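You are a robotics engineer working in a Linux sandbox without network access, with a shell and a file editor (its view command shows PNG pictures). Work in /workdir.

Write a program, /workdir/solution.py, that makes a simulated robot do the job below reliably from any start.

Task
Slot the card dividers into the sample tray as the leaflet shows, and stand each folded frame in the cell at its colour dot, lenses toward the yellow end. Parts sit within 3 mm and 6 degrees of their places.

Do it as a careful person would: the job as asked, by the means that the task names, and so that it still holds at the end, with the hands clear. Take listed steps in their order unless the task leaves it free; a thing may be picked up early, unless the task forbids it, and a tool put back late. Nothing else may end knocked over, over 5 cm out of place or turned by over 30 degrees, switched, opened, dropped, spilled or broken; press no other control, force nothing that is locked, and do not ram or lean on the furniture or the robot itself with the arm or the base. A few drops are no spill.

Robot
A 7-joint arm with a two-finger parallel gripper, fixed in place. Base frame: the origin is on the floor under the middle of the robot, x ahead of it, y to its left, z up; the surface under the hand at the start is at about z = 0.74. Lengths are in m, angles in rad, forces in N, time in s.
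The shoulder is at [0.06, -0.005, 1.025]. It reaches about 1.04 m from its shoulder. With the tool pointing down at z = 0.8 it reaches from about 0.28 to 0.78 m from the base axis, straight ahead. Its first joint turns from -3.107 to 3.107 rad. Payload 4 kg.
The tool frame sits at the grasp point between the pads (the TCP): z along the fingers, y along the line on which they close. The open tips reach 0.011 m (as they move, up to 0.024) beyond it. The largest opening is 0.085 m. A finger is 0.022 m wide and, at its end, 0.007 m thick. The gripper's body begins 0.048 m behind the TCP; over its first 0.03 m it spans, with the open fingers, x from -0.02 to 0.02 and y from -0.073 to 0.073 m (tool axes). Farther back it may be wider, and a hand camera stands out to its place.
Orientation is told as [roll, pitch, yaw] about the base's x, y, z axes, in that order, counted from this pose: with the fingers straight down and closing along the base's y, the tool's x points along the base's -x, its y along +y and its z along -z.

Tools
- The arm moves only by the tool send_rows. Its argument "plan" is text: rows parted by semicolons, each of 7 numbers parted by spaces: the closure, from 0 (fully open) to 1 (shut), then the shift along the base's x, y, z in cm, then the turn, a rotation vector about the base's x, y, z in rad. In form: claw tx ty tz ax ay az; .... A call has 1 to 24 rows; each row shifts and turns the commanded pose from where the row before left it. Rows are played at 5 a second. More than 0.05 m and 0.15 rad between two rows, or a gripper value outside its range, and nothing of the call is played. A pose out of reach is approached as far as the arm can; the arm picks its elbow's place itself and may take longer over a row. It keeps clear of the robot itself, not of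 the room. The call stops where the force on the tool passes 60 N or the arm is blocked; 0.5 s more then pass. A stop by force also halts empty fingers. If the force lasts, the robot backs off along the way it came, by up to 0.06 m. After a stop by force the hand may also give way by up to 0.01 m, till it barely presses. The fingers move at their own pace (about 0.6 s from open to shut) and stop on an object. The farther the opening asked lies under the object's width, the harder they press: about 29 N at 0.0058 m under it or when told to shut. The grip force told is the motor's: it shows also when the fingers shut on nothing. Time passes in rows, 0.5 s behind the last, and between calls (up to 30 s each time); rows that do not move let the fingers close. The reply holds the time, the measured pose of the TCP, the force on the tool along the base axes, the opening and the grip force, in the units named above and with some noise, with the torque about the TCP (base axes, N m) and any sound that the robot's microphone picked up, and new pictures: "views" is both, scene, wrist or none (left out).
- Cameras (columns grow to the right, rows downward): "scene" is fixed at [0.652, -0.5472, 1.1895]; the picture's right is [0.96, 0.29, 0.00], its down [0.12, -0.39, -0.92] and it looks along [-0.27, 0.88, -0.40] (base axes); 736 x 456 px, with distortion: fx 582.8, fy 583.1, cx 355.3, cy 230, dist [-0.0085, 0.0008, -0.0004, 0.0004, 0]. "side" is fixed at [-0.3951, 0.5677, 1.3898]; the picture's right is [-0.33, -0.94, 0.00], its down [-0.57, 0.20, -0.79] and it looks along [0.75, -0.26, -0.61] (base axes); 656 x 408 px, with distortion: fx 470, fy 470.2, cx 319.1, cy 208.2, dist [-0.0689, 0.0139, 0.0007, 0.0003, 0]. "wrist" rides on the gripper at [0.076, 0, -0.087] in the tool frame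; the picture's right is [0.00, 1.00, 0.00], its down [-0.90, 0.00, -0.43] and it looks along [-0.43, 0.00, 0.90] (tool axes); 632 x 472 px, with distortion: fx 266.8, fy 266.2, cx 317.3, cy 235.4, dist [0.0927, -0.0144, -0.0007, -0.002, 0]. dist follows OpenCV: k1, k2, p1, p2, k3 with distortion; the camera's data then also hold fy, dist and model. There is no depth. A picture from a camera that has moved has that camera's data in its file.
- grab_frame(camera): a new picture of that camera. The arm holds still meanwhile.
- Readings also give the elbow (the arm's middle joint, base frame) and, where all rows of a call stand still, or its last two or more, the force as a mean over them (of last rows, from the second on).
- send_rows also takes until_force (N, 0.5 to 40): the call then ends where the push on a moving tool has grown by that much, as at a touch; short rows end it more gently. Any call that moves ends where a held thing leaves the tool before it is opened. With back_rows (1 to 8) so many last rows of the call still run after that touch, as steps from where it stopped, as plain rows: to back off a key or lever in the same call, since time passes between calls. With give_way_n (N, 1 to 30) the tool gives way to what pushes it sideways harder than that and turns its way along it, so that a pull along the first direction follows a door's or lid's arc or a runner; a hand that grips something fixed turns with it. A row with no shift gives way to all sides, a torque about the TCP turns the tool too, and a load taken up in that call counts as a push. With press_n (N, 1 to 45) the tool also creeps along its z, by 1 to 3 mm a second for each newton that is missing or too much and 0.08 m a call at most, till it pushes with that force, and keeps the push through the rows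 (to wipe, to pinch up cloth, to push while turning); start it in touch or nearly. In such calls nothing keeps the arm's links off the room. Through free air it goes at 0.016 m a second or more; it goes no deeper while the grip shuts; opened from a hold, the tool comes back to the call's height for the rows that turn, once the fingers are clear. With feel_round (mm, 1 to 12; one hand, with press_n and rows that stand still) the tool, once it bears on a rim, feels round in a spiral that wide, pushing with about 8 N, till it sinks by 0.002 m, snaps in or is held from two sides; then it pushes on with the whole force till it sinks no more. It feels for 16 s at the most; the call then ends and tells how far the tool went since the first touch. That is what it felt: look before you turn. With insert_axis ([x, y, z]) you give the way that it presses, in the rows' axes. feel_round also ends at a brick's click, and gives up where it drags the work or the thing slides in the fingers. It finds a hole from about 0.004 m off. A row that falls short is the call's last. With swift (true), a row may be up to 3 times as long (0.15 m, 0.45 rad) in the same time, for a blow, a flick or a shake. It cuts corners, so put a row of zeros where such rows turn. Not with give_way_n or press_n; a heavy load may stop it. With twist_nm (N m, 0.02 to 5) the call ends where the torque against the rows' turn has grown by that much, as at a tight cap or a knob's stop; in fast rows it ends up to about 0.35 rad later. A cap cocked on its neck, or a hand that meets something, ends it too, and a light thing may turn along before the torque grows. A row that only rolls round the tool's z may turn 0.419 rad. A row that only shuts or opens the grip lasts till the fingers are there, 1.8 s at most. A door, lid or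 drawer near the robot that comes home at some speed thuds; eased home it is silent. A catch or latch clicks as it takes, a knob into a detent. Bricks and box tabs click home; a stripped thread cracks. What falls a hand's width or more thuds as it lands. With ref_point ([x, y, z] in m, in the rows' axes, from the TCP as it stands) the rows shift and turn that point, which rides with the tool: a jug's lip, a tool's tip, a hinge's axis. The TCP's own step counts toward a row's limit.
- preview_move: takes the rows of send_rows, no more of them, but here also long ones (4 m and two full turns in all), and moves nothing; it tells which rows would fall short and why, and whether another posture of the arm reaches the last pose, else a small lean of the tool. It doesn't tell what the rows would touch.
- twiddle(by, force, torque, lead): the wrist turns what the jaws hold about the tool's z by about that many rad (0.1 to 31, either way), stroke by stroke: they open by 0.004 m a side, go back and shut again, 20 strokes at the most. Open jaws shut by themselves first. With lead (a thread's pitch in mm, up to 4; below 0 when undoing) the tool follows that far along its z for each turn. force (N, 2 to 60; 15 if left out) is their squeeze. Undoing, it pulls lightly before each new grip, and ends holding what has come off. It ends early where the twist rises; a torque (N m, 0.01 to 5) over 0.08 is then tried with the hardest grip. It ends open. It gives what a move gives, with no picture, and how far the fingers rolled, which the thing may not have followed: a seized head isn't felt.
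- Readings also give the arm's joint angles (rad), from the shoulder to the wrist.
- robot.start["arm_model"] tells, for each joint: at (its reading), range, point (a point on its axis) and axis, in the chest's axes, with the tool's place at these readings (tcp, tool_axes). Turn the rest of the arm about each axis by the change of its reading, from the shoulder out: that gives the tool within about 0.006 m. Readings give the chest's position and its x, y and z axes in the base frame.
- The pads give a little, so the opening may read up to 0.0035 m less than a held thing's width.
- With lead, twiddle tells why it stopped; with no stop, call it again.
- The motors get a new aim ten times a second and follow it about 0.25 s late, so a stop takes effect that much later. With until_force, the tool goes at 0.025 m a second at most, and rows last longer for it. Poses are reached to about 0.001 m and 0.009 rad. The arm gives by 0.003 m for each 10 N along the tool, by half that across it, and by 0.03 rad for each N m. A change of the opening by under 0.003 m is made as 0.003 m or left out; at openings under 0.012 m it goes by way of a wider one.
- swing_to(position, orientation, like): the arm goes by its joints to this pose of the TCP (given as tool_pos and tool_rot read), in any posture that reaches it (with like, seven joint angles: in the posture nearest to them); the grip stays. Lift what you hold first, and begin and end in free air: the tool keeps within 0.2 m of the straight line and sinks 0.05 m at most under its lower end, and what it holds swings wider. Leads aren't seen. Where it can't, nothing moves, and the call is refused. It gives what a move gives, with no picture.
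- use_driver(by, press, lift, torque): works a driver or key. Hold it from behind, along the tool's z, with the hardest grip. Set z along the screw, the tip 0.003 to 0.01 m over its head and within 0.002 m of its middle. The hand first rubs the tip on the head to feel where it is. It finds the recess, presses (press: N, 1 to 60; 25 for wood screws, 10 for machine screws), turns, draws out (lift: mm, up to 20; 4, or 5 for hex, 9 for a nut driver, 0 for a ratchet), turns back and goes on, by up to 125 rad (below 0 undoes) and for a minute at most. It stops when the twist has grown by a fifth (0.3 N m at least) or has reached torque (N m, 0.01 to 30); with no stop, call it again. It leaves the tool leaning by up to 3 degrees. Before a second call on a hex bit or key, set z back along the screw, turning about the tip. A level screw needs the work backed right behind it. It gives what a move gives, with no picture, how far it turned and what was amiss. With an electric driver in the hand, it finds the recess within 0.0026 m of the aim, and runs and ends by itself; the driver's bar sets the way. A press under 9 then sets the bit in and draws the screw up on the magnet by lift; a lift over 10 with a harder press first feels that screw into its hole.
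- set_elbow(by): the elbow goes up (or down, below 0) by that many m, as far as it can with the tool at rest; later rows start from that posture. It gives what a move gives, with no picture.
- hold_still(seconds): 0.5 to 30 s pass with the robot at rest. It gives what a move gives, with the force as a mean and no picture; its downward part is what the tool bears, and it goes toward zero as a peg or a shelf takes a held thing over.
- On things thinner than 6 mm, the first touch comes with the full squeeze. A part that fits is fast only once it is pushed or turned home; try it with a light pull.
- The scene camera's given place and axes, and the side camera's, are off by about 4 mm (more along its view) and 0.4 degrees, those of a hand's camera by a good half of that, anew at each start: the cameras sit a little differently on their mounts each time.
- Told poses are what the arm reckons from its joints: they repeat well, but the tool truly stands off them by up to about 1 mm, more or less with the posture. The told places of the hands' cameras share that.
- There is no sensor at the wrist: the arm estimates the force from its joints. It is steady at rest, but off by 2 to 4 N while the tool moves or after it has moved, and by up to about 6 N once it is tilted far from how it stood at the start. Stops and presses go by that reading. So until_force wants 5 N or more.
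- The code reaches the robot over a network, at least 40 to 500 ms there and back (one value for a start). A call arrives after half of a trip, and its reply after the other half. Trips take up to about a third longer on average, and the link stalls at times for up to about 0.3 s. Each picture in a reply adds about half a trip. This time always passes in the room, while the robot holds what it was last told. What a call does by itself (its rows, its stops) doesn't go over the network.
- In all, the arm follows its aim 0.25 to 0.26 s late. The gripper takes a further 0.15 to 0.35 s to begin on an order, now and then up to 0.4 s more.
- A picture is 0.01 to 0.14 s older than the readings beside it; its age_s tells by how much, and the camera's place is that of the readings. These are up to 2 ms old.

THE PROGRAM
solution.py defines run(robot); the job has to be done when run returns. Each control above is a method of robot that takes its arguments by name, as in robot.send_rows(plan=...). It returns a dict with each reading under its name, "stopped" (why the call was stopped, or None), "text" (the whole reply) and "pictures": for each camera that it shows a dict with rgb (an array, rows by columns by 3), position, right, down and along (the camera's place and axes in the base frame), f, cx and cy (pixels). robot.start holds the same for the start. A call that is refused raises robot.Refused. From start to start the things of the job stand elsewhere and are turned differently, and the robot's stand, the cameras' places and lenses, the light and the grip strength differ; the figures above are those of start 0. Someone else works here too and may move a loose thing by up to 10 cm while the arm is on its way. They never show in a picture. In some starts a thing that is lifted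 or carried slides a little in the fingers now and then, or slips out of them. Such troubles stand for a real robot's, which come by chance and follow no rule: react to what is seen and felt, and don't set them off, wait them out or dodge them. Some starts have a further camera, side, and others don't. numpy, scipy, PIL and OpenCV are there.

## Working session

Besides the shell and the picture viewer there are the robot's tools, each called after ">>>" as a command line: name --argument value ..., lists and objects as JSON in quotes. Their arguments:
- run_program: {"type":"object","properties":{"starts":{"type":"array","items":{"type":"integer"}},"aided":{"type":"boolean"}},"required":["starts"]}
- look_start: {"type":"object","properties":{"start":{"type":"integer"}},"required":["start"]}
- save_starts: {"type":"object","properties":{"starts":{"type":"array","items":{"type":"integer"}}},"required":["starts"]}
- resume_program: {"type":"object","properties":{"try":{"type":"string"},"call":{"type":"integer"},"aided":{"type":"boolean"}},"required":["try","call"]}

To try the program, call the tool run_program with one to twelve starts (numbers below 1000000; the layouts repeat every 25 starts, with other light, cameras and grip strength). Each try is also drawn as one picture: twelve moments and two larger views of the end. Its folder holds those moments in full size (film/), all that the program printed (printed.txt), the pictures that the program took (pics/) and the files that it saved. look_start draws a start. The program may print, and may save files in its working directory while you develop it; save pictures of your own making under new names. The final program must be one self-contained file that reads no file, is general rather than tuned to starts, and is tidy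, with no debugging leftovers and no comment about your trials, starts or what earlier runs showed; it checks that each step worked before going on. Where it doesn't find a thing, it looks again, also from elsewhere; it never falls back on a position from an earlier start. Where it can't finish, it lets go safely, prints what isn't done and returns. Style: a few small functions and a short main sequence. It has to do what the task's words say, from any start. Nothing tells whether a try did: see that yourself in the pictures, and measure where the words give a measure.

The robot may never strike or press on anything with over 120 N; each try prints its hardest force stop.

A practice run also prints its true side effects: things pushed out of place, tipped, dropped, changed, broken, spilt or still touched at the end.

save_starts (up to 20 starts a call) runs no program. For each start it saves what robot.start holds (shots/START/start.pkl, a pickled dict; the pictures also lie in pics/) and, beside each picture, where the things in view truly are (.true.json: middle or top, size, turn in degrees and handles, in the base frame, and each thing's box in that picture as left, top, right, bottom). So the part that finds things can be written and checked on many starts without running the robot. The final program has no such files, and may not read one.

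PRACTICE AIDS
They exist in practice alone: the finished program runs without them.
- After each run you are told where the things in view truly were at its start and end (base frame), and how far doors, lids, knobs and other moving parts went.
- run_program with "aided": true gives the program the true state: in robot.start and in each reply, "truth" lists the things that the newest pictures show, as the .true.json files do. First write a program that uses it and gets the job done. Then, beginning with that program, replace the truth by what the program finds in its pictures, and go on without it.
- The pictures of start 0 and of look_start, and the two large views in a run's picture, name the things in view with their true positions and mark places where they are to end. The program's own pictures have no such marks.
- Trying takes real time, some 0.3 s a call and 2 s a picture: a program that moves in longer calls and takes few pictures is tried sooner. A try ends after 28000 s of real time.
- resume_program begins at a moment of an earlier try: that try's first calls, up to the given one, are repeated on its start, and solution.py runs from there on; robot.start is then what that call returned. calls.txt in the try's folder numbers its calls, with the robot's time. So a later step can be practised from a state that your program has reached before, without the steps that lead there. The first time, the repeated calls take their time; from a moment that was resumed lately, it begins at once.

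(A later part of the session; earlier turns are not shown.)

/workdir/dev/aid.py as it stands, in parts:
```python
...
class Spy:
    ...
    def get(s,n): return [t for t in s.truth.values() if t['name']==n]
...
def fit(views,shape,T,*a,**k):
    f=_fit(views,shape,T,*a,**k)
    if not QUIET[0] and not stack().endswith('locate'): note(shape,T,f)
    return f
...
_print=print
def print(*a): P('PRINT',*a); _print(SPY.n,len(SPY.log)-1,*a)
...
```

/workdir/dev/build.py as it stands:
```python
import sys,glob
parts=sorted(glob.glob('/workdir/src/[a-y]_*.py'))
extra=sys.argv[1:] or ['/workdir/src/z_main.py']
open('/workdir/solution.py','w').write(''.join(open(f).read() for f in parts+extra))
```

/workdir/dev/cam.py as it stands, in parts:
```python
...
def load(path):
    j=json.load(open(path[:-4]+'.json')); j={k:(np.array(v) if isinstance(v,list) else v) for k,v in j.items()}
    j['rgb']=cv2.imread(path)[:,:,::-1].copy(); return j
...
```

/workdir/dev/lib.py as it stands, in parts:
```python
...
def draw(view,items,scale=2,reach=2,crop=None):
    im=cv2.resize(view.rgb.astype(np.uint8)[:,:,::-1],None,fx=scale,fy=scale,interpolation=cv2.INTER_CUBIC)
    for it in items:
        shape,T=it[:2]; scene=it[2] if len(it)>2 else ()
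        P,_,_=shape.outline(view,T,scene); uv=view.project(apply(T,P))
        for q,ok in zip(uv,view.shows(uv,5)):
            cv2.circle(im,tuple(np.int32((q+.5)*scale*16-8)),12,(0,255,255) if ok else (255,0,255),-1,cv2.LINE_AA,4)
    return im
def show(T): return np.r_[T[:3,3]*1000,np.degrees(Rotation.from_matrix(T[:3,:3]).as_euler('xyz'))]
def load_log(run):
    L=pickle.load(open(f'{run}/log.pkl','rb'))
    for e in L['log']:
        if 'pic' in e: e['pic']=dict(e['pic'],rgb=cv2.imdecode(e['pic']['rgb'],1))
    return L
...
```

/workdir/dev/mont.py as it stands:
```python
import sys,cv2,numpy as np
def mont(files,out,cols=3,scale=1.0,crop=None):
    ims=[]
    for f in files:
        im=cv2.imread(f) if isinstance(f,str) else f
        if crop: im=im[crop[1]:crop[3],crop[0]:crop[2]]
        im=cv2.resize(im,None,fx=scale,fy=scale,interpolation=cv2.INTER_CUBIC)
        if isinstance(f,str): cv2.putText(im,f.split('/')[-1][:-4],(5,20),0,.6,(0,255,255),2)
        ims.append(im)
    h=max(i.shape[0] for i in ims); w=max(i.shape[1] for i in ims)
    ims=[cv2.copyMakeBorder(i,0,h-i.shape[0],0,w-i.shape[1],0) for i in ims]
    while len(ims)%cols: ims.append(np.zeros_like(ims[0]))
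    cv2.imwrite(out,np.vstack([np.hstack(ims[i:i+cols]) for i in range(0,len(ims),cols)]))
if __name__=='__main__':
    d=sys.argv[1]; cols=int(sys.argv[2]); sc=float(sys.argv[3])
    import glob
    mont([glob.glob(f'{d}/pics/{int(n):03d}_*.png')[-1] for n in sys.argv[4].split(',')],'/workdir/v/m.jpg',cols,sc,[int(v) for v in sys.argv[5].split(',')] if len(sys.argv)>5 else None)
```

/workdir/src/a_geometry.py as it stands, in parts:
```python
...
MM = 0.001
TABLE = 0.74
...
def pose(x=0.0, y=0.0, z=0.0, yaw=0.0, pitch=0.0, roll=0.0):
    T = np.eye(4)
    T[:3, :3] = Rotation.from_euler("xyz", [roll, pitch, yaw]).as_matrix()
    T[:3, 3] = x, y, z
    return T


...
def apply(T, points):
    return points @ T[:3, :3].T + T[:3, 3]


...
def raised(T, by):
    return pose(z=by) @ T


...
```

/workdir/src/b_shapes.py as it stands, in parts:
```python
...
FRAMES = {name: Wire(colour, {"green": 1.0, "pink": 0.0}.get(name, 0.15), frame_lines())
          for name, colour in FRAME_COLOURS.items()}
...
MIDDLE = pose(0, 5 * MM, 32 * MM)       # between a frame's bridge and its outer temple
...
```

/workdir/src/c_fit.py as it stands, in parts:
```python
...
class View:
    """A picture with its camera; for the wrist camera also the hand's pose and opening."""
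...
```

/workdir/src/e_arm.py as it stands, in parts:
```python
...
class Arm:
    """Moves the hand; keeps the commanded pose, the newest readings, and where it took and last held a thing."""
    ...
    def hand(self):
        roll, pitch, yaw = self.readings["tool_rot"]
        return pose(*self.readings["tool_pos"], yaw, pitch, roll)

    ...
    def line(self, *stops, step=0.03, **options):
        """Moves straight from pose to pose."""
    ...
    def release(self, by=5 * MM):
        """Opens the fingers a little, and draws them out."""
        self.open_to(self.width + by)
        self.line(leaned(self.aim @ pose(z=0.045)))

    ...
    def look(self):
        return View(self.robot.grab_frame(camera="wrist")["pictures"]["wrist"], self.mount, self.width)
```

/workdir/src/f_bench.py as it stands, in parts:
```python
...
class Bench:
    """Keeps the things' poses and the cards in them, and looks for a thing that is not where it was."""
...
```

View /workdir/v/m.jpg

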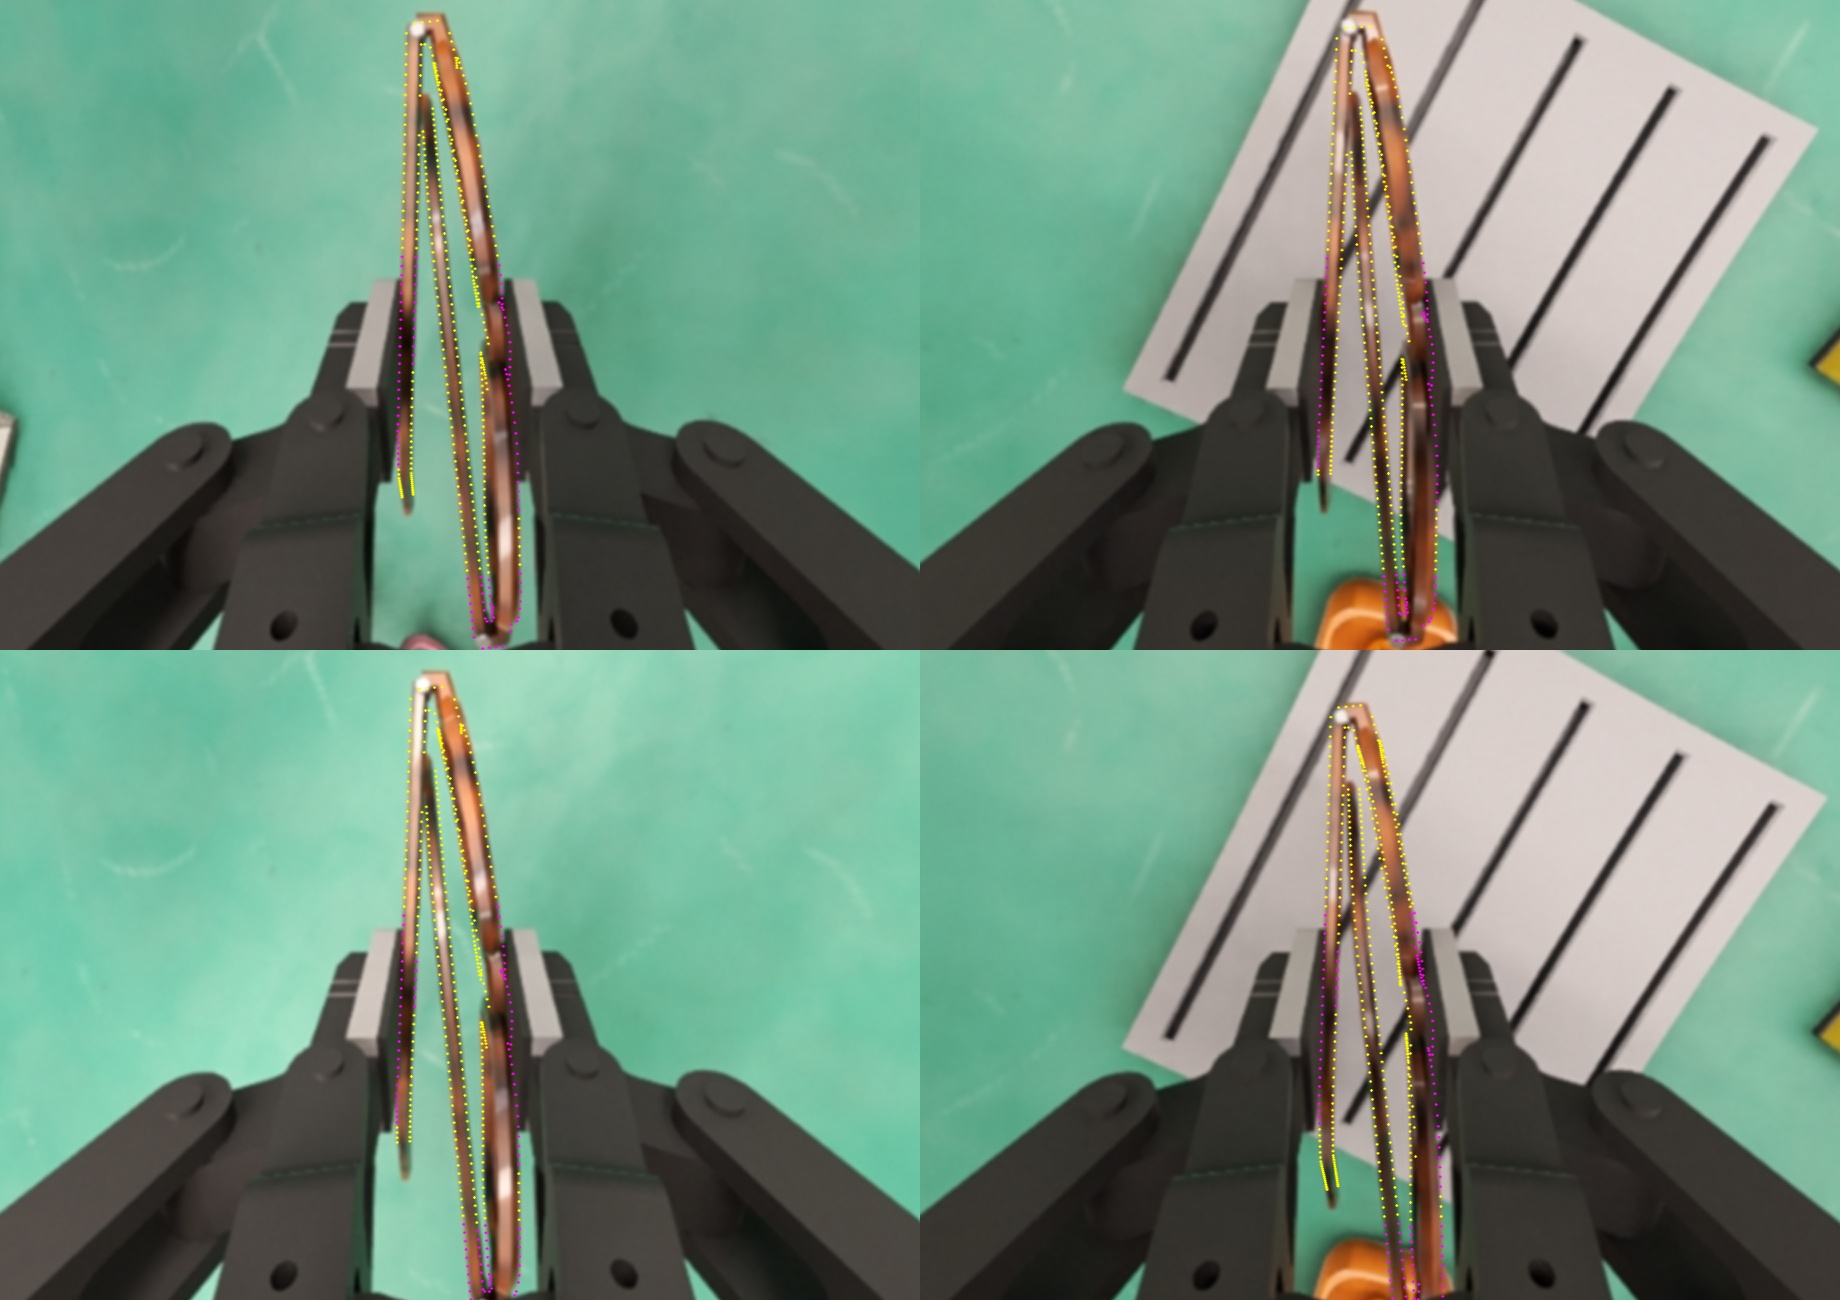

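```bash
cd /workdir/dev && cat > t_pitch.py <<'E'
from lib import *
# all in-hand fits: true pitch and height errors
rows=[]
for run in sorted(glob.glob('/workdir/runs/04[2-9]*')):
    if not os.path.exists(run+'/log.pkl'): continue
    L=pickle.load(open(run+'/log.pkl','rb'))
    for k,e in enumerate(L['log']):
        if not e['tag'].endswith(('take','carry','stage')) or e['width']>.026 or e['width']<.02: continue
        fs=[f for f in e.get('fits',[]) if f[0] in FRAMES]
        ts=[t for t in e['truth'] or [] if t['name']=='sample frame']
        if not fs or not ts: continue
        f=fs[-1]; t=min(ts,key=lambda t:norm(t['centre']-f[2][:3,3]))
        c=apply(f[2],np.array([0,0,.0213]))
        if norm(c-t['centre'])>.02: continue
        s=show(f[2]); d=show(inv(f[1])@f[2])
        rows.append((run[-12:],k,e['tag'],f[0],round(f[3],2),(apply(inv(f[2]),np.array(t['centre']))/MM-[0,0,21.3]),s[3:5],t['tilt'],round(1000*(t['foot_top_z'][1]-t['foot_top_z'][0])),d))
pickle.dump(rows,open('/tmp/rows.pkl','wb'))
for r in rows:
    if abs(r[-1][4])>2 or abs(r[5][2])>2 or r[2].endswith('stage'): print(*r)
print(len(rows)); print(np.std([r[-1] for r in rows],0),np.mean([r[5] for r in rows],0),np.std([r[5] for r in rows],0))
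E
python3 t_pitch.py
```

```text
042_start119 65 take brown 0.86 [ 2.36  0.22 -1.42] [ 9.68 -5.4 ] 10 49 [-1.59  4.78  2.44  9.54 -4.28  4.89]
042_start119 66 stage brown 0.84 [ 4.87  0.65 -2.68] [-0.52 -5.32] 3 50 [-0.18 -0.57  1.61 -0.38 -4.71 -1.6 ]
042_start119 74 stage pink 0.81 [ 0.81  1.34 -0.89] [-0.29 -0.88] 1 44 [ 0.4  -0.24  0.52 -0.34 -0.94  0.23]
042_start119 85 stage brown 0.87 [ 3.18  0.21 -1.03] [ 0.02 -3.4 ] 1 44 [-0.67 -0.51  1.24 -0.16 -3.46 -1.52]
042_start201 58 stage brown 0.9 [0.46 0.22 0.1 ] [-0.08 -0.08] 1 44 [-0.29  0.09 -0.15 -0.17  0.36  1.11]
044_start202 76 take brown 0.86 [-0.83  0.5  -0.22] [-2.87  2.57] 4 50 [-2.16 -0.38 -0.43 -1.07  3.79 -0.63]
044_start202 77 stage brown 0.7 [ 0.71 -0.26  0.21] [-0.43 -0.51] 1 44 [-0.27 -0.34 -0.08 -0.58  0.24  0.24]
044_start209 68 take green 0.88 [-0.37 -0.36  2.21] [-0.   -0.66] 0 43 [ 0.69  0.24 -1.17  0.01 -0.69  1.61]
044_start214 57 stage brown 0.83 [-0.04 -0.63  0.45] [-0.31  0.4 ] 1 46 [-0.35 -0.02  0.   -0.3   0.24  0.94]
045_start208 60 take blue 0.97 [-0.07  1.16 -0.43] [0.   2.82] 3 50 [-2.35 -0.2  -0.96  0.93  3.22  2.22]
045_start217 48 take black 0.98 [-0.46  0.74  1.25] [1.44 3.96] 5 54 [-2.52  0.85 -4.35  1.54  3.96  2.11]
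045_start217 60 take blue 0.97 [0.35 1.59 2.02] [ 0.75 -0.77] 1 43 [ 0.97  0.31 -0.77  0.81 -0.87  1.93]
045_start221 68 take blue 0.96 [-1.   -0.21  0.26] [0.32 2.21] 3 49 [-2.14  0.23 -0.68  0.13  2.27  1.89]
046_start210 92 take brown 0.55 [ 0.76  3.28 -5.14] [11.56  4.24] 23 46 [-2.04  4.88  6.1  11.59  4.12  7.45]
046_start210 93 stage brown 0.9 [-0.18  0.69  0.82] [ 9.89 -5.52] 12 58 [-3.12  6.85 -6.57  9.82 -5.71  0.64]
046_start213 81 take black 0.93 [-0.71 -0.38  0.64] [0.95 4.36] 5 55 [-1.6   0.86 -3.64  0.78  4.31  2.3 ]
049_start239 57 stage brown 0.81 [-0.83 -0.93  0.69] [-0.28  0.44] 1 46 [-0.33 -0.02 -0.07 -0.4   0.36  1.  ]
049_start244 62 take brown 0.84 [ 2.59 -0.16 -2.62] [13.16 -5.17] 14 49 [-1.64  6.6   3.62 11.98 -3.79  5.31]
049_start244 63 stage brown 0.82 [ 4.02  0.5  -2.7 ] [-0.65 -3.71] 4 53 [ 0.05 -0.67  0.89 -0.44 -4.05 -1.5 ]
049_start244 71 stage pink 0.78 [-0.11  0.18 -0.55] [ 0.33 -0.87] 0 43 [ 0.38 -0.16  0.08 -0.11 -0.98  0.21]
049_start244 83 take brown 0.83 [ 2.58 -0.54 -1.59] [10.25 -4.14] 11 47 [-2.97  6.03  3.23  9.63 -3.21  6.37]
049_start244 84 stage brown 0.84 [ 3.76  0.18 -4.23] [ 0.2  -4.26] 3 51 [-0.72 -0.64  2.34 -0.38 -4.51 -1.7 ]
049_start244 90 take brown 0.76 [ 5.71 -0.82 -4.47] [ 9.49 -7.86] 10 45 [-2.54  4.95  5.15  9.43 -7.79  4.4 ]
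049_start244 91 stage brown 0.76 [ 2.47  0.09 -3.07] [-1.62  4.19] 11 68 [-4.62 -1.13 -0.56 -1.99  4.11  0.52]
049_start244 95 take brown 0.81 [ 4.77 -0.78 -5.16] [ 6.5  -6.36] 7 45 [-2.54  2.95  5.38  6.44 -6.37  2.59]
049_start244 96 stage brown 0.77 [ 5.5   0.33 -6.42] [-0.49 -3.4 ] 7 58 [ 0.13 -0.5   1.11 -0.42 -3.86 -1.22]
049_start244 99 take brown 0.73 [ 5.47 -0.46 -5.46] [ 5.74 -8.57] 7 48 [-3.38  1.98  5.92  5.22 -7.28  2.23]
049_start244 100 stage brown 0.7 [ 4.59  0.17 -5.13] [ 0.03 -0.13] 8 61 [ 0.36 -0.12 -0.16 -0.1  -0.61  0.92]
049_start244 103 take brown 0.7 [ 6.03 -0.78 -6.3 ] [ 6.22 -8.5 ] 7 46 [-4.28  3.88  6.74  5.95 -7.77  3.57]
049_start244 104 stage brown 0.68 [ 5.15  0.78 -6.83] [-0.79 -2.92] 8 61 [ 1.45 -0.57  0.76 -0.39 -2.91 -1.25]
246
[0.81 1.56 1.2  2.55 1.44 1.16] [0.24 0.14 0.03] [1.19 0.68 1.29]
```

```bash
cd /workdir/dev && cat > t_pitch2.py <<'E'
from lib import *
L=load_log('/workdir/runs/049_start244'); ims=[]
for k in (62,63,90,103):
    e=L['log'][k]; v=View(e['pic'],L['mount'],e['width'])
    f=[f for f in e['fits'] if f[0] in FRAMES][-1]; W=FRAMES[f[0]]
    t=min((t for t in e['truth'] if t['name']=='sample frame'),key=lambda t:norm(t['centre']-f[2][:3,3]))
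    print(k,t['tilt'],t['foot_top_z'])
    for dp in (-2,0,2,4,6,8,10):
        T=f[2]@MIDDLE@pose(pitch=np.radians(dp))@inv(MIDDLE)
        g=fit([v],W,T,(),np.array([5,3,3,200,.5,120])*MM,(5,3,2,2))
        P=apply(g.pose,W.points)[:,2]
        print('  ',dp,'%.2f %.2f %d'%g[1:],(apply(inv(g.pose),np.array(t['centre']))/MM-[0,0,21.3]),show(g.pose)[3:5],'foot/top %.1f %.1f'%(P.min()*1e3-2,P.max()*1e3+2))
        if dp==(6 if k<80 else 8): keep=g.pose
    if k in (62,90):
      for T in (f[2],keep):
        im=draw(v,[(W,T)],scale=4)[480:1900,1000:1560]; ims.append(im)
cv2.imwrite('/workdir/v/m.jpg',np.hstack(ims))
E
python3 t_pitch2.py
```

```text
62 14 [0.798, 0.847]
   -2 0.86 0.17 294 [ 3.13 -0.15 -3.27] [13.13 -7.12] foot/top 798.1 851.0
   0 0.84 0.33 308 [ 2.59 -0.16 -2.68] [13.15 -5.17] foot/top 799.2 849.0
   2 0.84 0.33 312 [ 2.08 -0.16 -1.74] [13.11 -3.23] foot/top 800.0 846.6
   4 0.85 0.17 317 [ 1.22 -0.16 -0.86] [13.08 -1.29] foot/top 800.8 844.1
   6 0.87 0.50 324 [-0.1  -0.16 -0.1 ] [13.07  0.66] foot/top 800.4 842.9
   8 0.88 0.83 323 [-1.   -0.17  0.35] [13.14  2.6 ] foot/top 798.5 844.1
   10 0.83 0.83 303 [-1.65 -0.17  0.63] [13.23  4.54] foot/top 796.6 845.3
63 4 [0.79, 0.843]
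   -2 0.83 0.33 280 [ 4.05  0.54 -3.18] [-0.74 -5.71] foot/top 794.1 845.6
   0 0.82 0.17 279 [ 3.59  0.54 -2.35] [-0.67 -3.71] foot/top 795.1 843.3
   2 0.81 0.17 283 [ 3.05  0.55 -1.51] [-0.61 -1.71] foot/top 796.0 841.0
   4 0.81 0.33 300 [ 2.51  0.53 -0.9 ] [-0.5   0.29] foot/top 796.6 839.3
   6 0.81 0.33 299 [1.97 0.54 0.06] [-0.41  2.29] foot/top 794.1 840.0
   8 0.81 0.33 299 [1.24 0.57 1.19] [-0.35  4.29] foot/top 791.4 840.6
   10 0.85 0.33 299 [0.59 0.61 2.25] [-0.29  6.29] foot/top 788.7 841.2
90 10 [0.801, 0.846]
   -2 0.78 0.50 246 [ 6.03 -0.82 -6.24] [ 9.56 -9.83] foot/top 799.2 857.0
   0 0.76 0.67 250 [ 5.95 -0.81 -5.71] [ 9.52 -7.85] foot/top 800.5 855.1
   2 0.72 0.33 245 [ 5.69 -0.82 -5.22] [ 9.52 -5.88] foot/top 801.8 853.1
   4 0.71 0.33 253 [ 5.38 -0.82 -4.72] [ 9.57 -3.9 ] foot/top 803.1 851.2
   6 0.71 0.17 249 [ 4.65 -0.82 -3.67] [ 9.58 -1.93] foot/top 803.9 848.8
   8 0.71 0.17 243 [ 3.51 -0.79 -2.59] [9.59 0.04] foot/top 804.2 846.3
   10 0.71 0.33 237 [ 2.35 -0.76 -1.69] [9.6  2.01] foot/top 802.1 847.1
103 7 [0.798, 0.844]
   -2 0.70 0.17 221 [ 6.12 -0.78 -7.96] [  6.31 -10.48] foot/top 798.2 857.3
   0 0.70 0.50 221 [ 6.01 -0.78 -7.17] [ 6.27 -8.49] foot/top 799.3 855.2
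   2 0.69 0.50 225 [ 6.07 -0.77 -6.58] [ 6.21 -6.5 ] foot/top 800.5 853.1
   4 0.67 0.33 230 [ 6.05 -0.77 -5.55] [ 6.1  -4.52] foot/top 801.3 850.7
   6 0.63 0.33 229 [ 5.8  -0.77 -4.42] [ 6.02 -2.53] foot/top 802.0 848.2
   8 0.59 0.50 217 [ 5.44 -0.74 -3.55] [ 5.88 -0.55] foot/top 802.9 845.8
   10 0.53 0.50 194 [ 5.09 -0.71 -2.81] [5.61 1.43] foot/top 801.6 846.0
```

View /workdir/v/m.jpg

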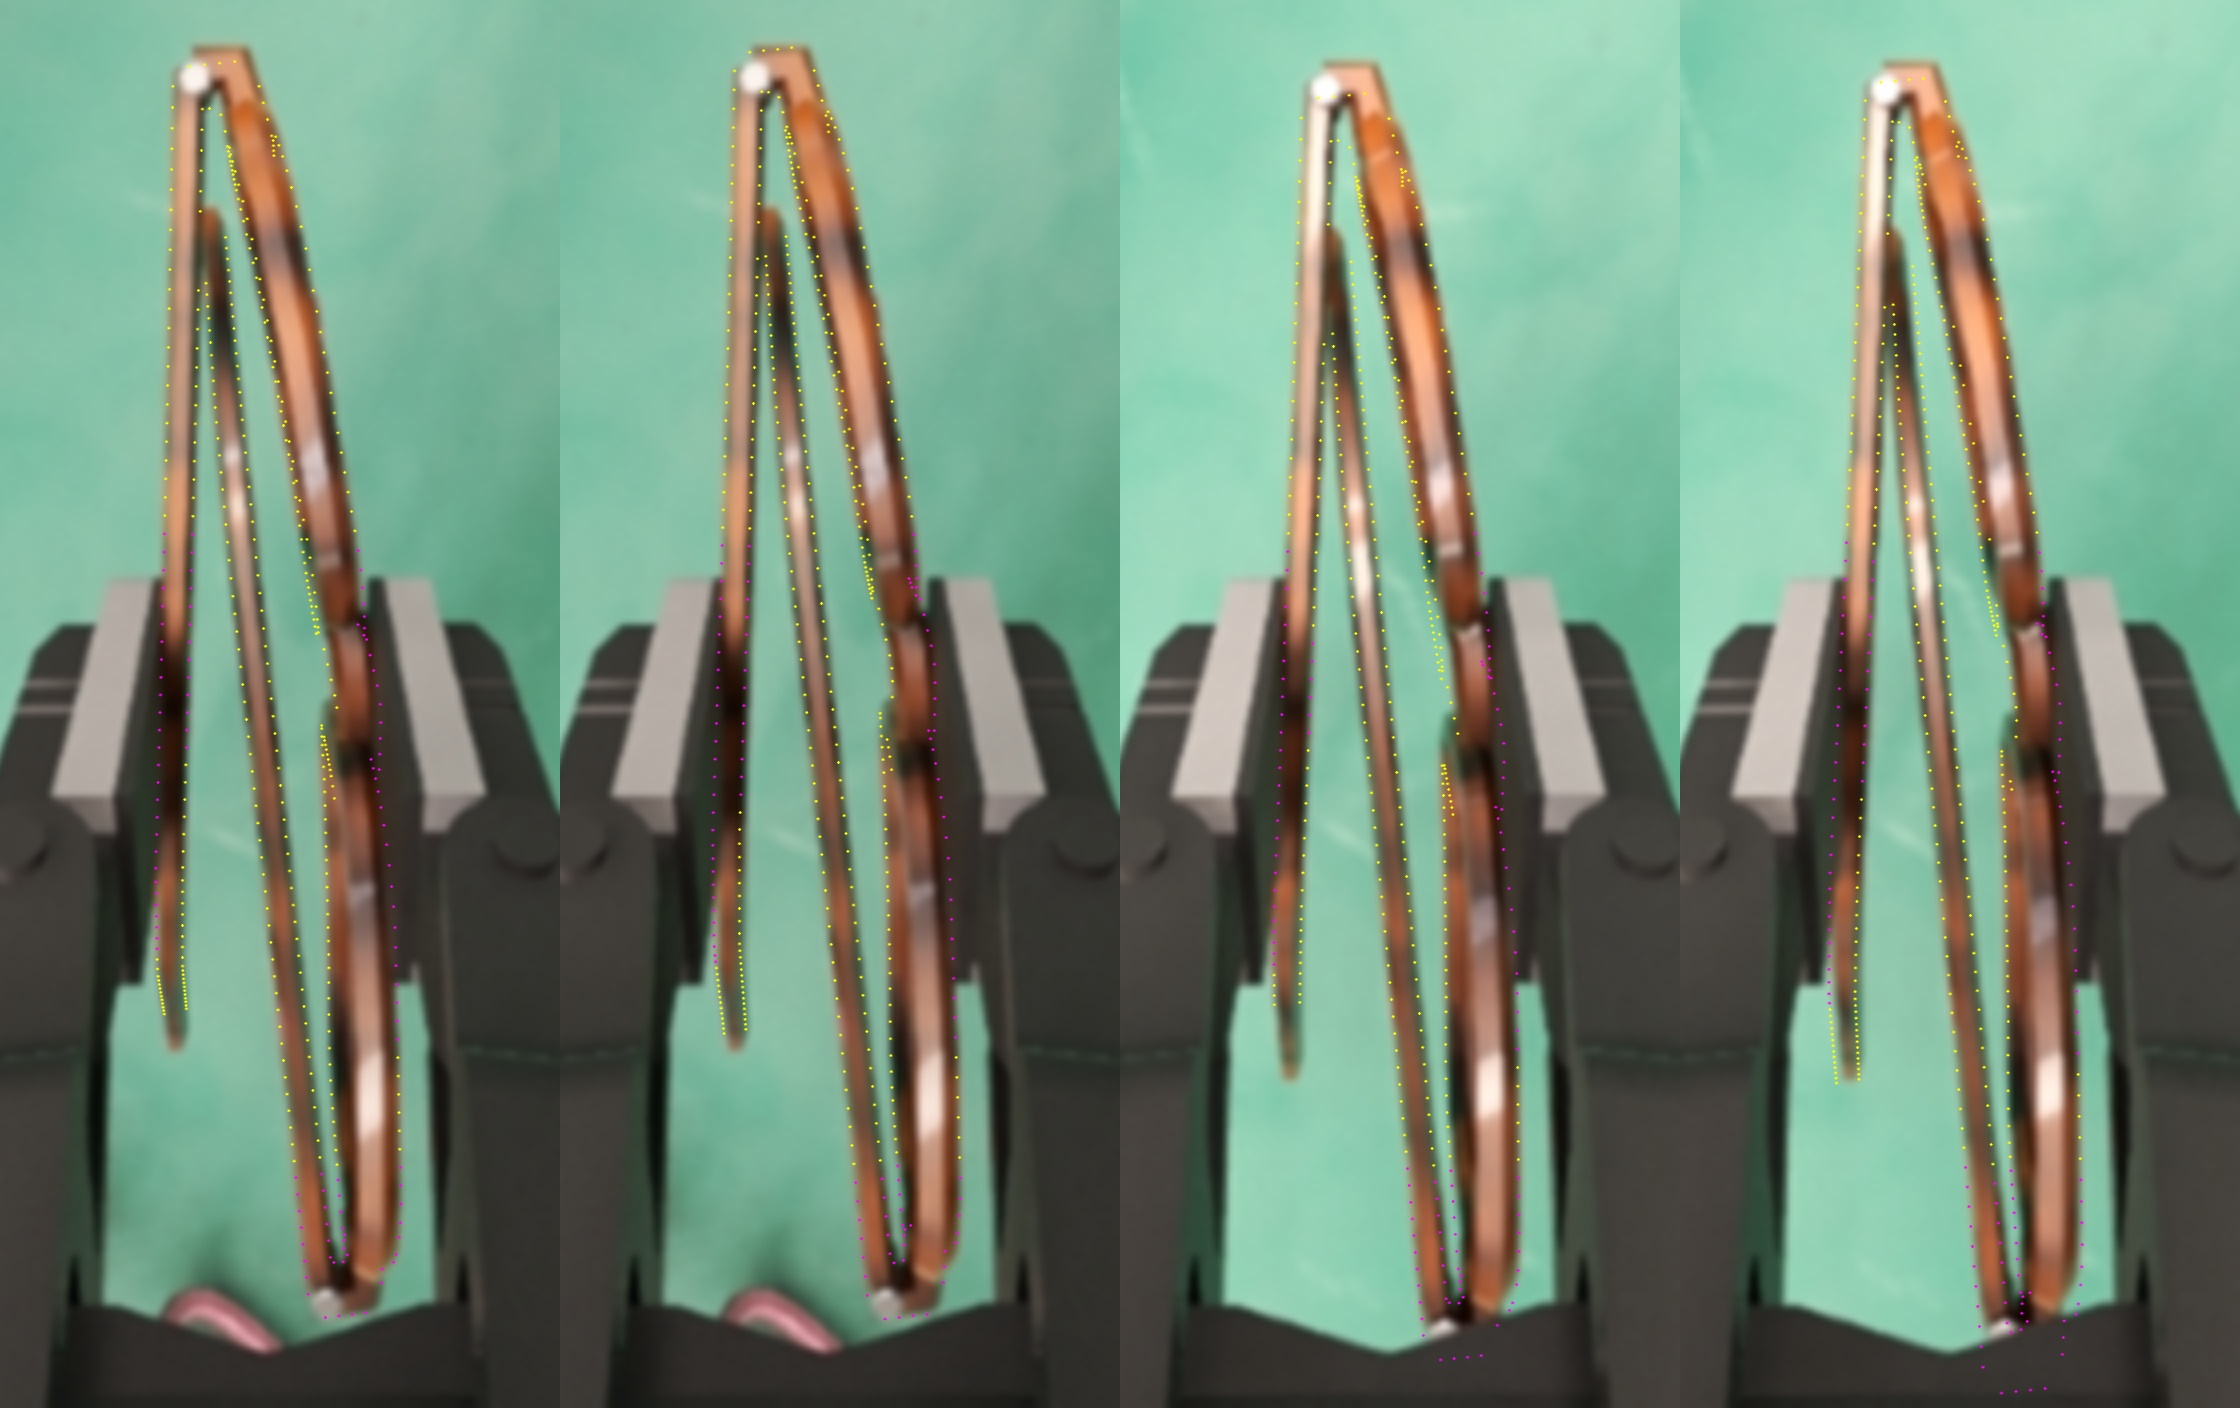

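```bash
cd /workdir/dev && cat > x_press.py <<'E'

def _run(robot):
    arm = Arm(robot); arm.claw = 1.0
    def tell(w):
        arm.look(); t = min((t for t in SPY.now if t['name']=='sample frame'), key=lambda t: norm(t['centre'] - arm.hand[:3, 3]))
        _print(w, 'z %.1f' % (1000*(arm.hand[2,3]-TABLE)), arm.readings['contact_force'], arm.readings['torque'], arm.width, t['centre'], t['tilt'], t['foot_top_z'])
    global BENCH_; BENCH_=Bench(arm)
    tell('start')
    for k in range(7):
        arm.line(raised(arm.aim, -2*MM)); tell(k)
    arm.release(4*MM); tell('released')
E
sed -i 's/^        _print(.again.*/        _print("again",[n for i,n in enumerate(SPY.parts) if n in SPY.parts[:i]],"dots",getattr(BENCH_,"dots",0)==list(FRAMES),"pics",len(SPY.log),"calls",SPY.n,"time",SPY.last["time_s"])/' aid.py
cd .. && python3 dev/build.py src/z_main.py dev/aid.py dev/x_press.py && sed -n 268,274p runs/049_start244/calls.txt | cut -c1-200
```

```text
268 450.2 s grab_frame
269 451.1 s send_rows
270 453.2 s send_rows
271 458.9 s send_rows
272 460.4 s send_rows
273 463.6 s send_rows
274 464.8 s send_rows
```

>>> resume_program --try "049_start244" --call 270 --aided true

```text
start 244: the program ran to its end; ended at 463 s after 18 calls; force stops 0; side effects: none; picture: runs/050_start244/film.png
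truly, at the start (base frame, m): sample tray middle [0.587, 0.464, 0.75], turned -54.0 degrees; long card divider middle [0.433, 0.307, 0.758], turned -38.0 degrees; long card divider middle [0.457, 0.336, 0.758], turned -38.0 degrees; short card divider middle [0.255, 0.672, 0.758], turned 43.0 degrees; short card divider middle [0.28, 0.646, 0.758], turned 43.0 degrees; short card divider middle [0.305, 0.619, 0.758], turned 43.0 degrees; short card divider middle [0.329, 0.593, 0.758], turned 43.0 degrees; short card divider middle [0.354, 0.567, 0.758], turned 43.0 degrees; sample frame middle [0.744, 0.314, 0.761], turned -122.0 degrees; sample frame middle [0.629, 0.189, 0.761], turned 46.0 degrees; sample frame middle [0.892, 0.14, 0.761], turned -24.0 degrees; sample frame middle [0.746, -0.007, 0.761], turned -35.0 degrees; sample frame middle [0.779, 0.247, 0.761], turned 36.0 degrees; sample frame middle [0.68, 0.127, 0.761], turned 67.0 degrees; long divider holder middle [0.445, 0.322, 0.746], turned -38.0 degrees; left temple middle [0.616, 0.197, 0.766], turned to 8.0 degrees (shut 8.0, open 90.0)
truly, at the end (base frame, m): sample tray middle [0.587, 0.464, 0.75], turned -54.0 degrees; long card divider middle [0.654, 0.508, 0.758], turned -54.0 degrees; long card divider middle [0.534, 0.421, 0.758], turned -54.0 degrees; short card divider middle [0.536, 0.545, 0.758], turned 36.0 degrees; short card divider middle [0.565, 0.505, 0.758], turned 36.0 degrees; short card divider middle [0.594, 0.465, 0.758], turned 36.0 degrees; short card divider middle [0.623, 0.425, 0.758], turned 36.0 degrees; short card divider middle [0.652, 0.384, 0.758], turned 36.0 degrees; sample frame middle [0.514, 0.569, 0.765], turned -144.0 degrees; sample frame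 middle [0.549, 0.533, 0.765], turned -144.0 degrees; sample frame middle [0.282, 0.631, 0.774], turned 78.0 degrees; sample frame middle [0.746, -0.007, 0.761], turned -35.0 degrees; sample frame middle [0.779, 0.247, 0.761], turned 36.0 degrees; sample frame middle [0.68, 0.127, 0.761], turned 67.0 degrees; left temple middle [0.267, 0.631, 0.779], turned to 8.0 degrees (shut 8.0, open 90.0); right temple middle [0.278, 0.636, 0.779], turned to 0.0 degrees (shut 0.0, open 90.0)
truly, parts that move: left temple turns from 8 (shut) to 90 (open) degrees: 8 at the start, 8 to 8 on the way, 8 at the end; right temple turns from 0 (shut) to 90 (open) degrees: 0 at the start, 0 to 0.2 on the way, 0 at the end
start z 64.7 [0.3, 0.3, 0.6] [0.07, 0.15, 0.03] 0.024 [0.281, 0.63, 0.782] 8 [0.751, 0.812]
0 z 64.7 [0.3, 1.5, 0.7] [0.0, 0.18, 0.04] 0.024 [0.281, 0.63, 0.782] 8 [0.751, 0.812]
1 z 64.1 [-0.2, 1.5, 2.2] [-0.1, 0.08, 0.05] 0.024 [0.281, 0.63, 0.781] 7 [0.751, 0.811]
2 z 63.2 [-0.6, -0.1, 3.8] [-0.09, 0.08, 0.06] 0.024 [0.281, 0.63, 0.78] 6 [0.751, 0.809]
3 z 61.4 [-0.7, -0.1, 3.9] [-0.02, 0.13, 0.02] 0.024 [0.282, 0.63, 0.779] 5 [0.752, 0.806]
4 z 59.9 [1.2, -0.8, 5.5] [0.14, 0.2, 0.01] 0.024 [0.282, 0.631, 0.778] 4 [0.752, 0.804]
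5 z 58.1 [0.2, -1.0, 7.5] [0.04, 0.21, -0.03] 0.024 [0.282, 0.631, 0.776] 2 [0.752, 0.8]
6 z 56.9 [0.3, -2.2, 8.0] [0.15, 0.19, -0.03] 0.024 [0.282, 0.632, 0.775] 2 [0.752, 0.799]
released z 94.3 [0.4, 2.0, -3.1] [-0.14, 0.16, -0.03] 0.0284 [0.282, 0.631, 0.774] 0 [0.753, 0.796]
again [] dots False pics 9 calls 18 time 462.8
```

```bash
cd /workdir && cat src/f_bench.py
```

```text
# ---------------------------------------------------------------- where things are

NUDGES = [pose(x * MM, y * MM) for x, y in ((0, 0), (0, 12), (0, -12), (12, 0), (-12, 0))]


class Bench:
    """Keeps the things' poses and the cards in them, and looks for a thing that is not where it was."""

    def __init__(self, arm):
        self.arm, self.poses, self.headings, self.views, self.dots = arm, {}, {}, [], []
        self.searches = dict.fromkeys(SHAPES, 0)
        self.cards = {"tray": [], "long holder": [(LONG_CARD, pose(0, y, FLOOR)) for y in LONG_SLOTS],
                      "short holder": [(SHORT_CARD, pose(0, y, FLOOR)) for y in SHORT_SLOTS]}

    def scene(self, name):
        """A tray or holder with its cards."""
        T = self.locate(name)
        return [(SHAPES[name], T)] + [(card, T @ place) for card, place in self.cards[name]]

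    def obstacles(self, views):
        """All that is known to stand on the bench; the tray and the holders are measured anew where they show."""
        for name in self.cards:
            (shape, T), *cards = self.scene(name)
            found = best(fit(views, shape, T @ nudge, cards) for nudge in NUDGES)
            if found.share > 0.6 and found.count > 100:
                self.poses[name] = slid(T, found.pose)
        return [(GUIDES, self.locate("tray"))] + [part for name in self.cards for part in self.scene(name)] + [
            (BULK if name in FRAMES else SHAPES[name], T) for name, T in self.poses.items() if name not in self.cards]

    def survey(self, attempt):
        """Pictures of the whole bench from above the leaflet, from another side at each attempt."""
        arm, self.views = self.arm, []
        radius, turn = ((0.55, np.pi / 2), (0.6, -np.pi / 2), (0.55, 2.3))[attempt % 3]
        first, last = -0.7 - 0.6 * attempt, LEFTMOST
        if "tray" in self.poses:
            first, last = np.minimum(polar(self.poses["tray"])[0] + np.array([-1.25, 0.95]), LEFTMOST)
        arm.travel(from_polar(min(polar(arm.aim)[0], LEFTMOST), radius, SURVEY_HEIGHT, turn))
        for azimuth in np.linspace(first, last, int((last - first) / 0.33) + 2):
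            arm.arc(from_polar(azimuth, radius, SURVEY_HEIGHT, turn))
            self.views.append(arm.look())

    def take_stock(self):
        """Spots the things whose poses are not known; a holder looks alike both ways round, and keeps its heading."""
        for name, T in spot(self.views).items():
            if "holder" in name and T[:3, 0] @ self.headings.setdefault(name, T[:3, 0]) < 0:
                T = T @ pose(yaw=np.pi)
            self.poses.setdefault(name, T)

    def locate(self, name):
        """A thing's pose; where it is not known, the whole bench is searched."""
        for attempt in range(3):
            if name not in self.poses and self.searches[name] < 6:
                self.searches[name] += 1
                self.survey(attempt)
                self.take_stock()
                if name in FRAMES and name not in self.poses:
                    self.seek_on_top(name)
        if name not in self.poses:
            raise Trouble(f"the {name}{' frame' * (name in FRAMES)} was not found")
        return self.poses[name]

    def seek_on_top(self, colour):
        """Searches the newest survey for a frame that has fallen on the short holder or on the dividers."""
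        for name, top in (("short holder", HOLDER_TOP), ("tray", FLOOR + CARD_HEIGHT)):
            if name in self.poses:
                T = raised(self.poses[name], top) @ FACE_DOWN
                view = min(self.views, key=lambda view: norm(view.eye - T[:3, 3]))
                found = fit_frame(view, FRAMES[colour], T, self.scene(name), LYING_ANYWHERE, 4000)
                if found.share > 0.5:
                    self.poses[colour] = slid(T, found.pose)

    def measure(self, name, view, others=()):
        """Fits a thing near its last pose; tells whether it is there, and else forgets that pose."""
        T = self.poses[name]
        if name in FRAMES:
            scene = [part for other in self.cards if other in self.poses for part in self.scene(other)]
            found = fit_frame(view, FRAMES[name], T, scene, leeway(T))
            if found.share < 0.42 and upright(T):
                T = T @ TOPPLED
                found = fit_frame(view, FRAMES[name], T, scene, LYING)
        else:
            scene = [*self.scene(name)[1:], *others]
            found = best([fit([view], SHAPES[name], T, scene), fit([view], SHAPES[name], T, scene, reaches=(3, 2, 2))])
        there = found.share > 0.42 and found.count > 30 and (name in FRAMES or found.ends > 0.3)
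        if there:
            self.poses[name] = slid(T, found.pose)
        else:
            del self.poses[name]
        return there

    def visit(self, name, stance, held=None):
        """Takes the hand to a pose given in the tray's or a holder's frame, and measures that from there."""
        for _ in range(3):
            self.arm.travel(self.locate(name) @ stance)
            view = self.arm.look()
            if self.measure(name, view, [(held[0], view.hand @ held[1])] if held else []):
                return view
        raise Trouble(f"the {name} did not show where it was")

    def easiest(self, name, stances):
        return min(stances, key=lambda stance: effort(self.locate(name) @ stance))

    def get_ready(self):
        """Finds the tray, the camera's true mount and the colours of the dots."""
        arm, views = self.arm, []
        arm.unwind()
        self.poses.clear()
        azimuth, radius = polar(self.locate("tray"))[:2]
        for turn in (1.7, 0, -1.7):
            arm.travel(from_polar(azimuth, min(radius, SAFE_RADIUS), TABLE + 0.2, turn))
            views.append(arm.look())
        mount, tray = calibrate(views, self.poses["tray"])
        if min(fit([view], TRAY, tray, reaches=(2,)).share for view in views) < 0.6:
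            raise Trouble("the pictures of the tray do not agree")
        for view in self.views:
            view.camera = view.hand @ mount
        arm.mount, self.poses = mount, {"tray": slid(self.poses["tray"], tray)}
        self.take_stock()
        stances = [pose(*TRAY.dots.mean(0), yaw) @ pose(0.05, 0, 0.11) for yaw in CROSSWISE]
        self.dots = read_dots(self.visit("tray", self.easiest("tray", stances)), self.poses["tray"])
```

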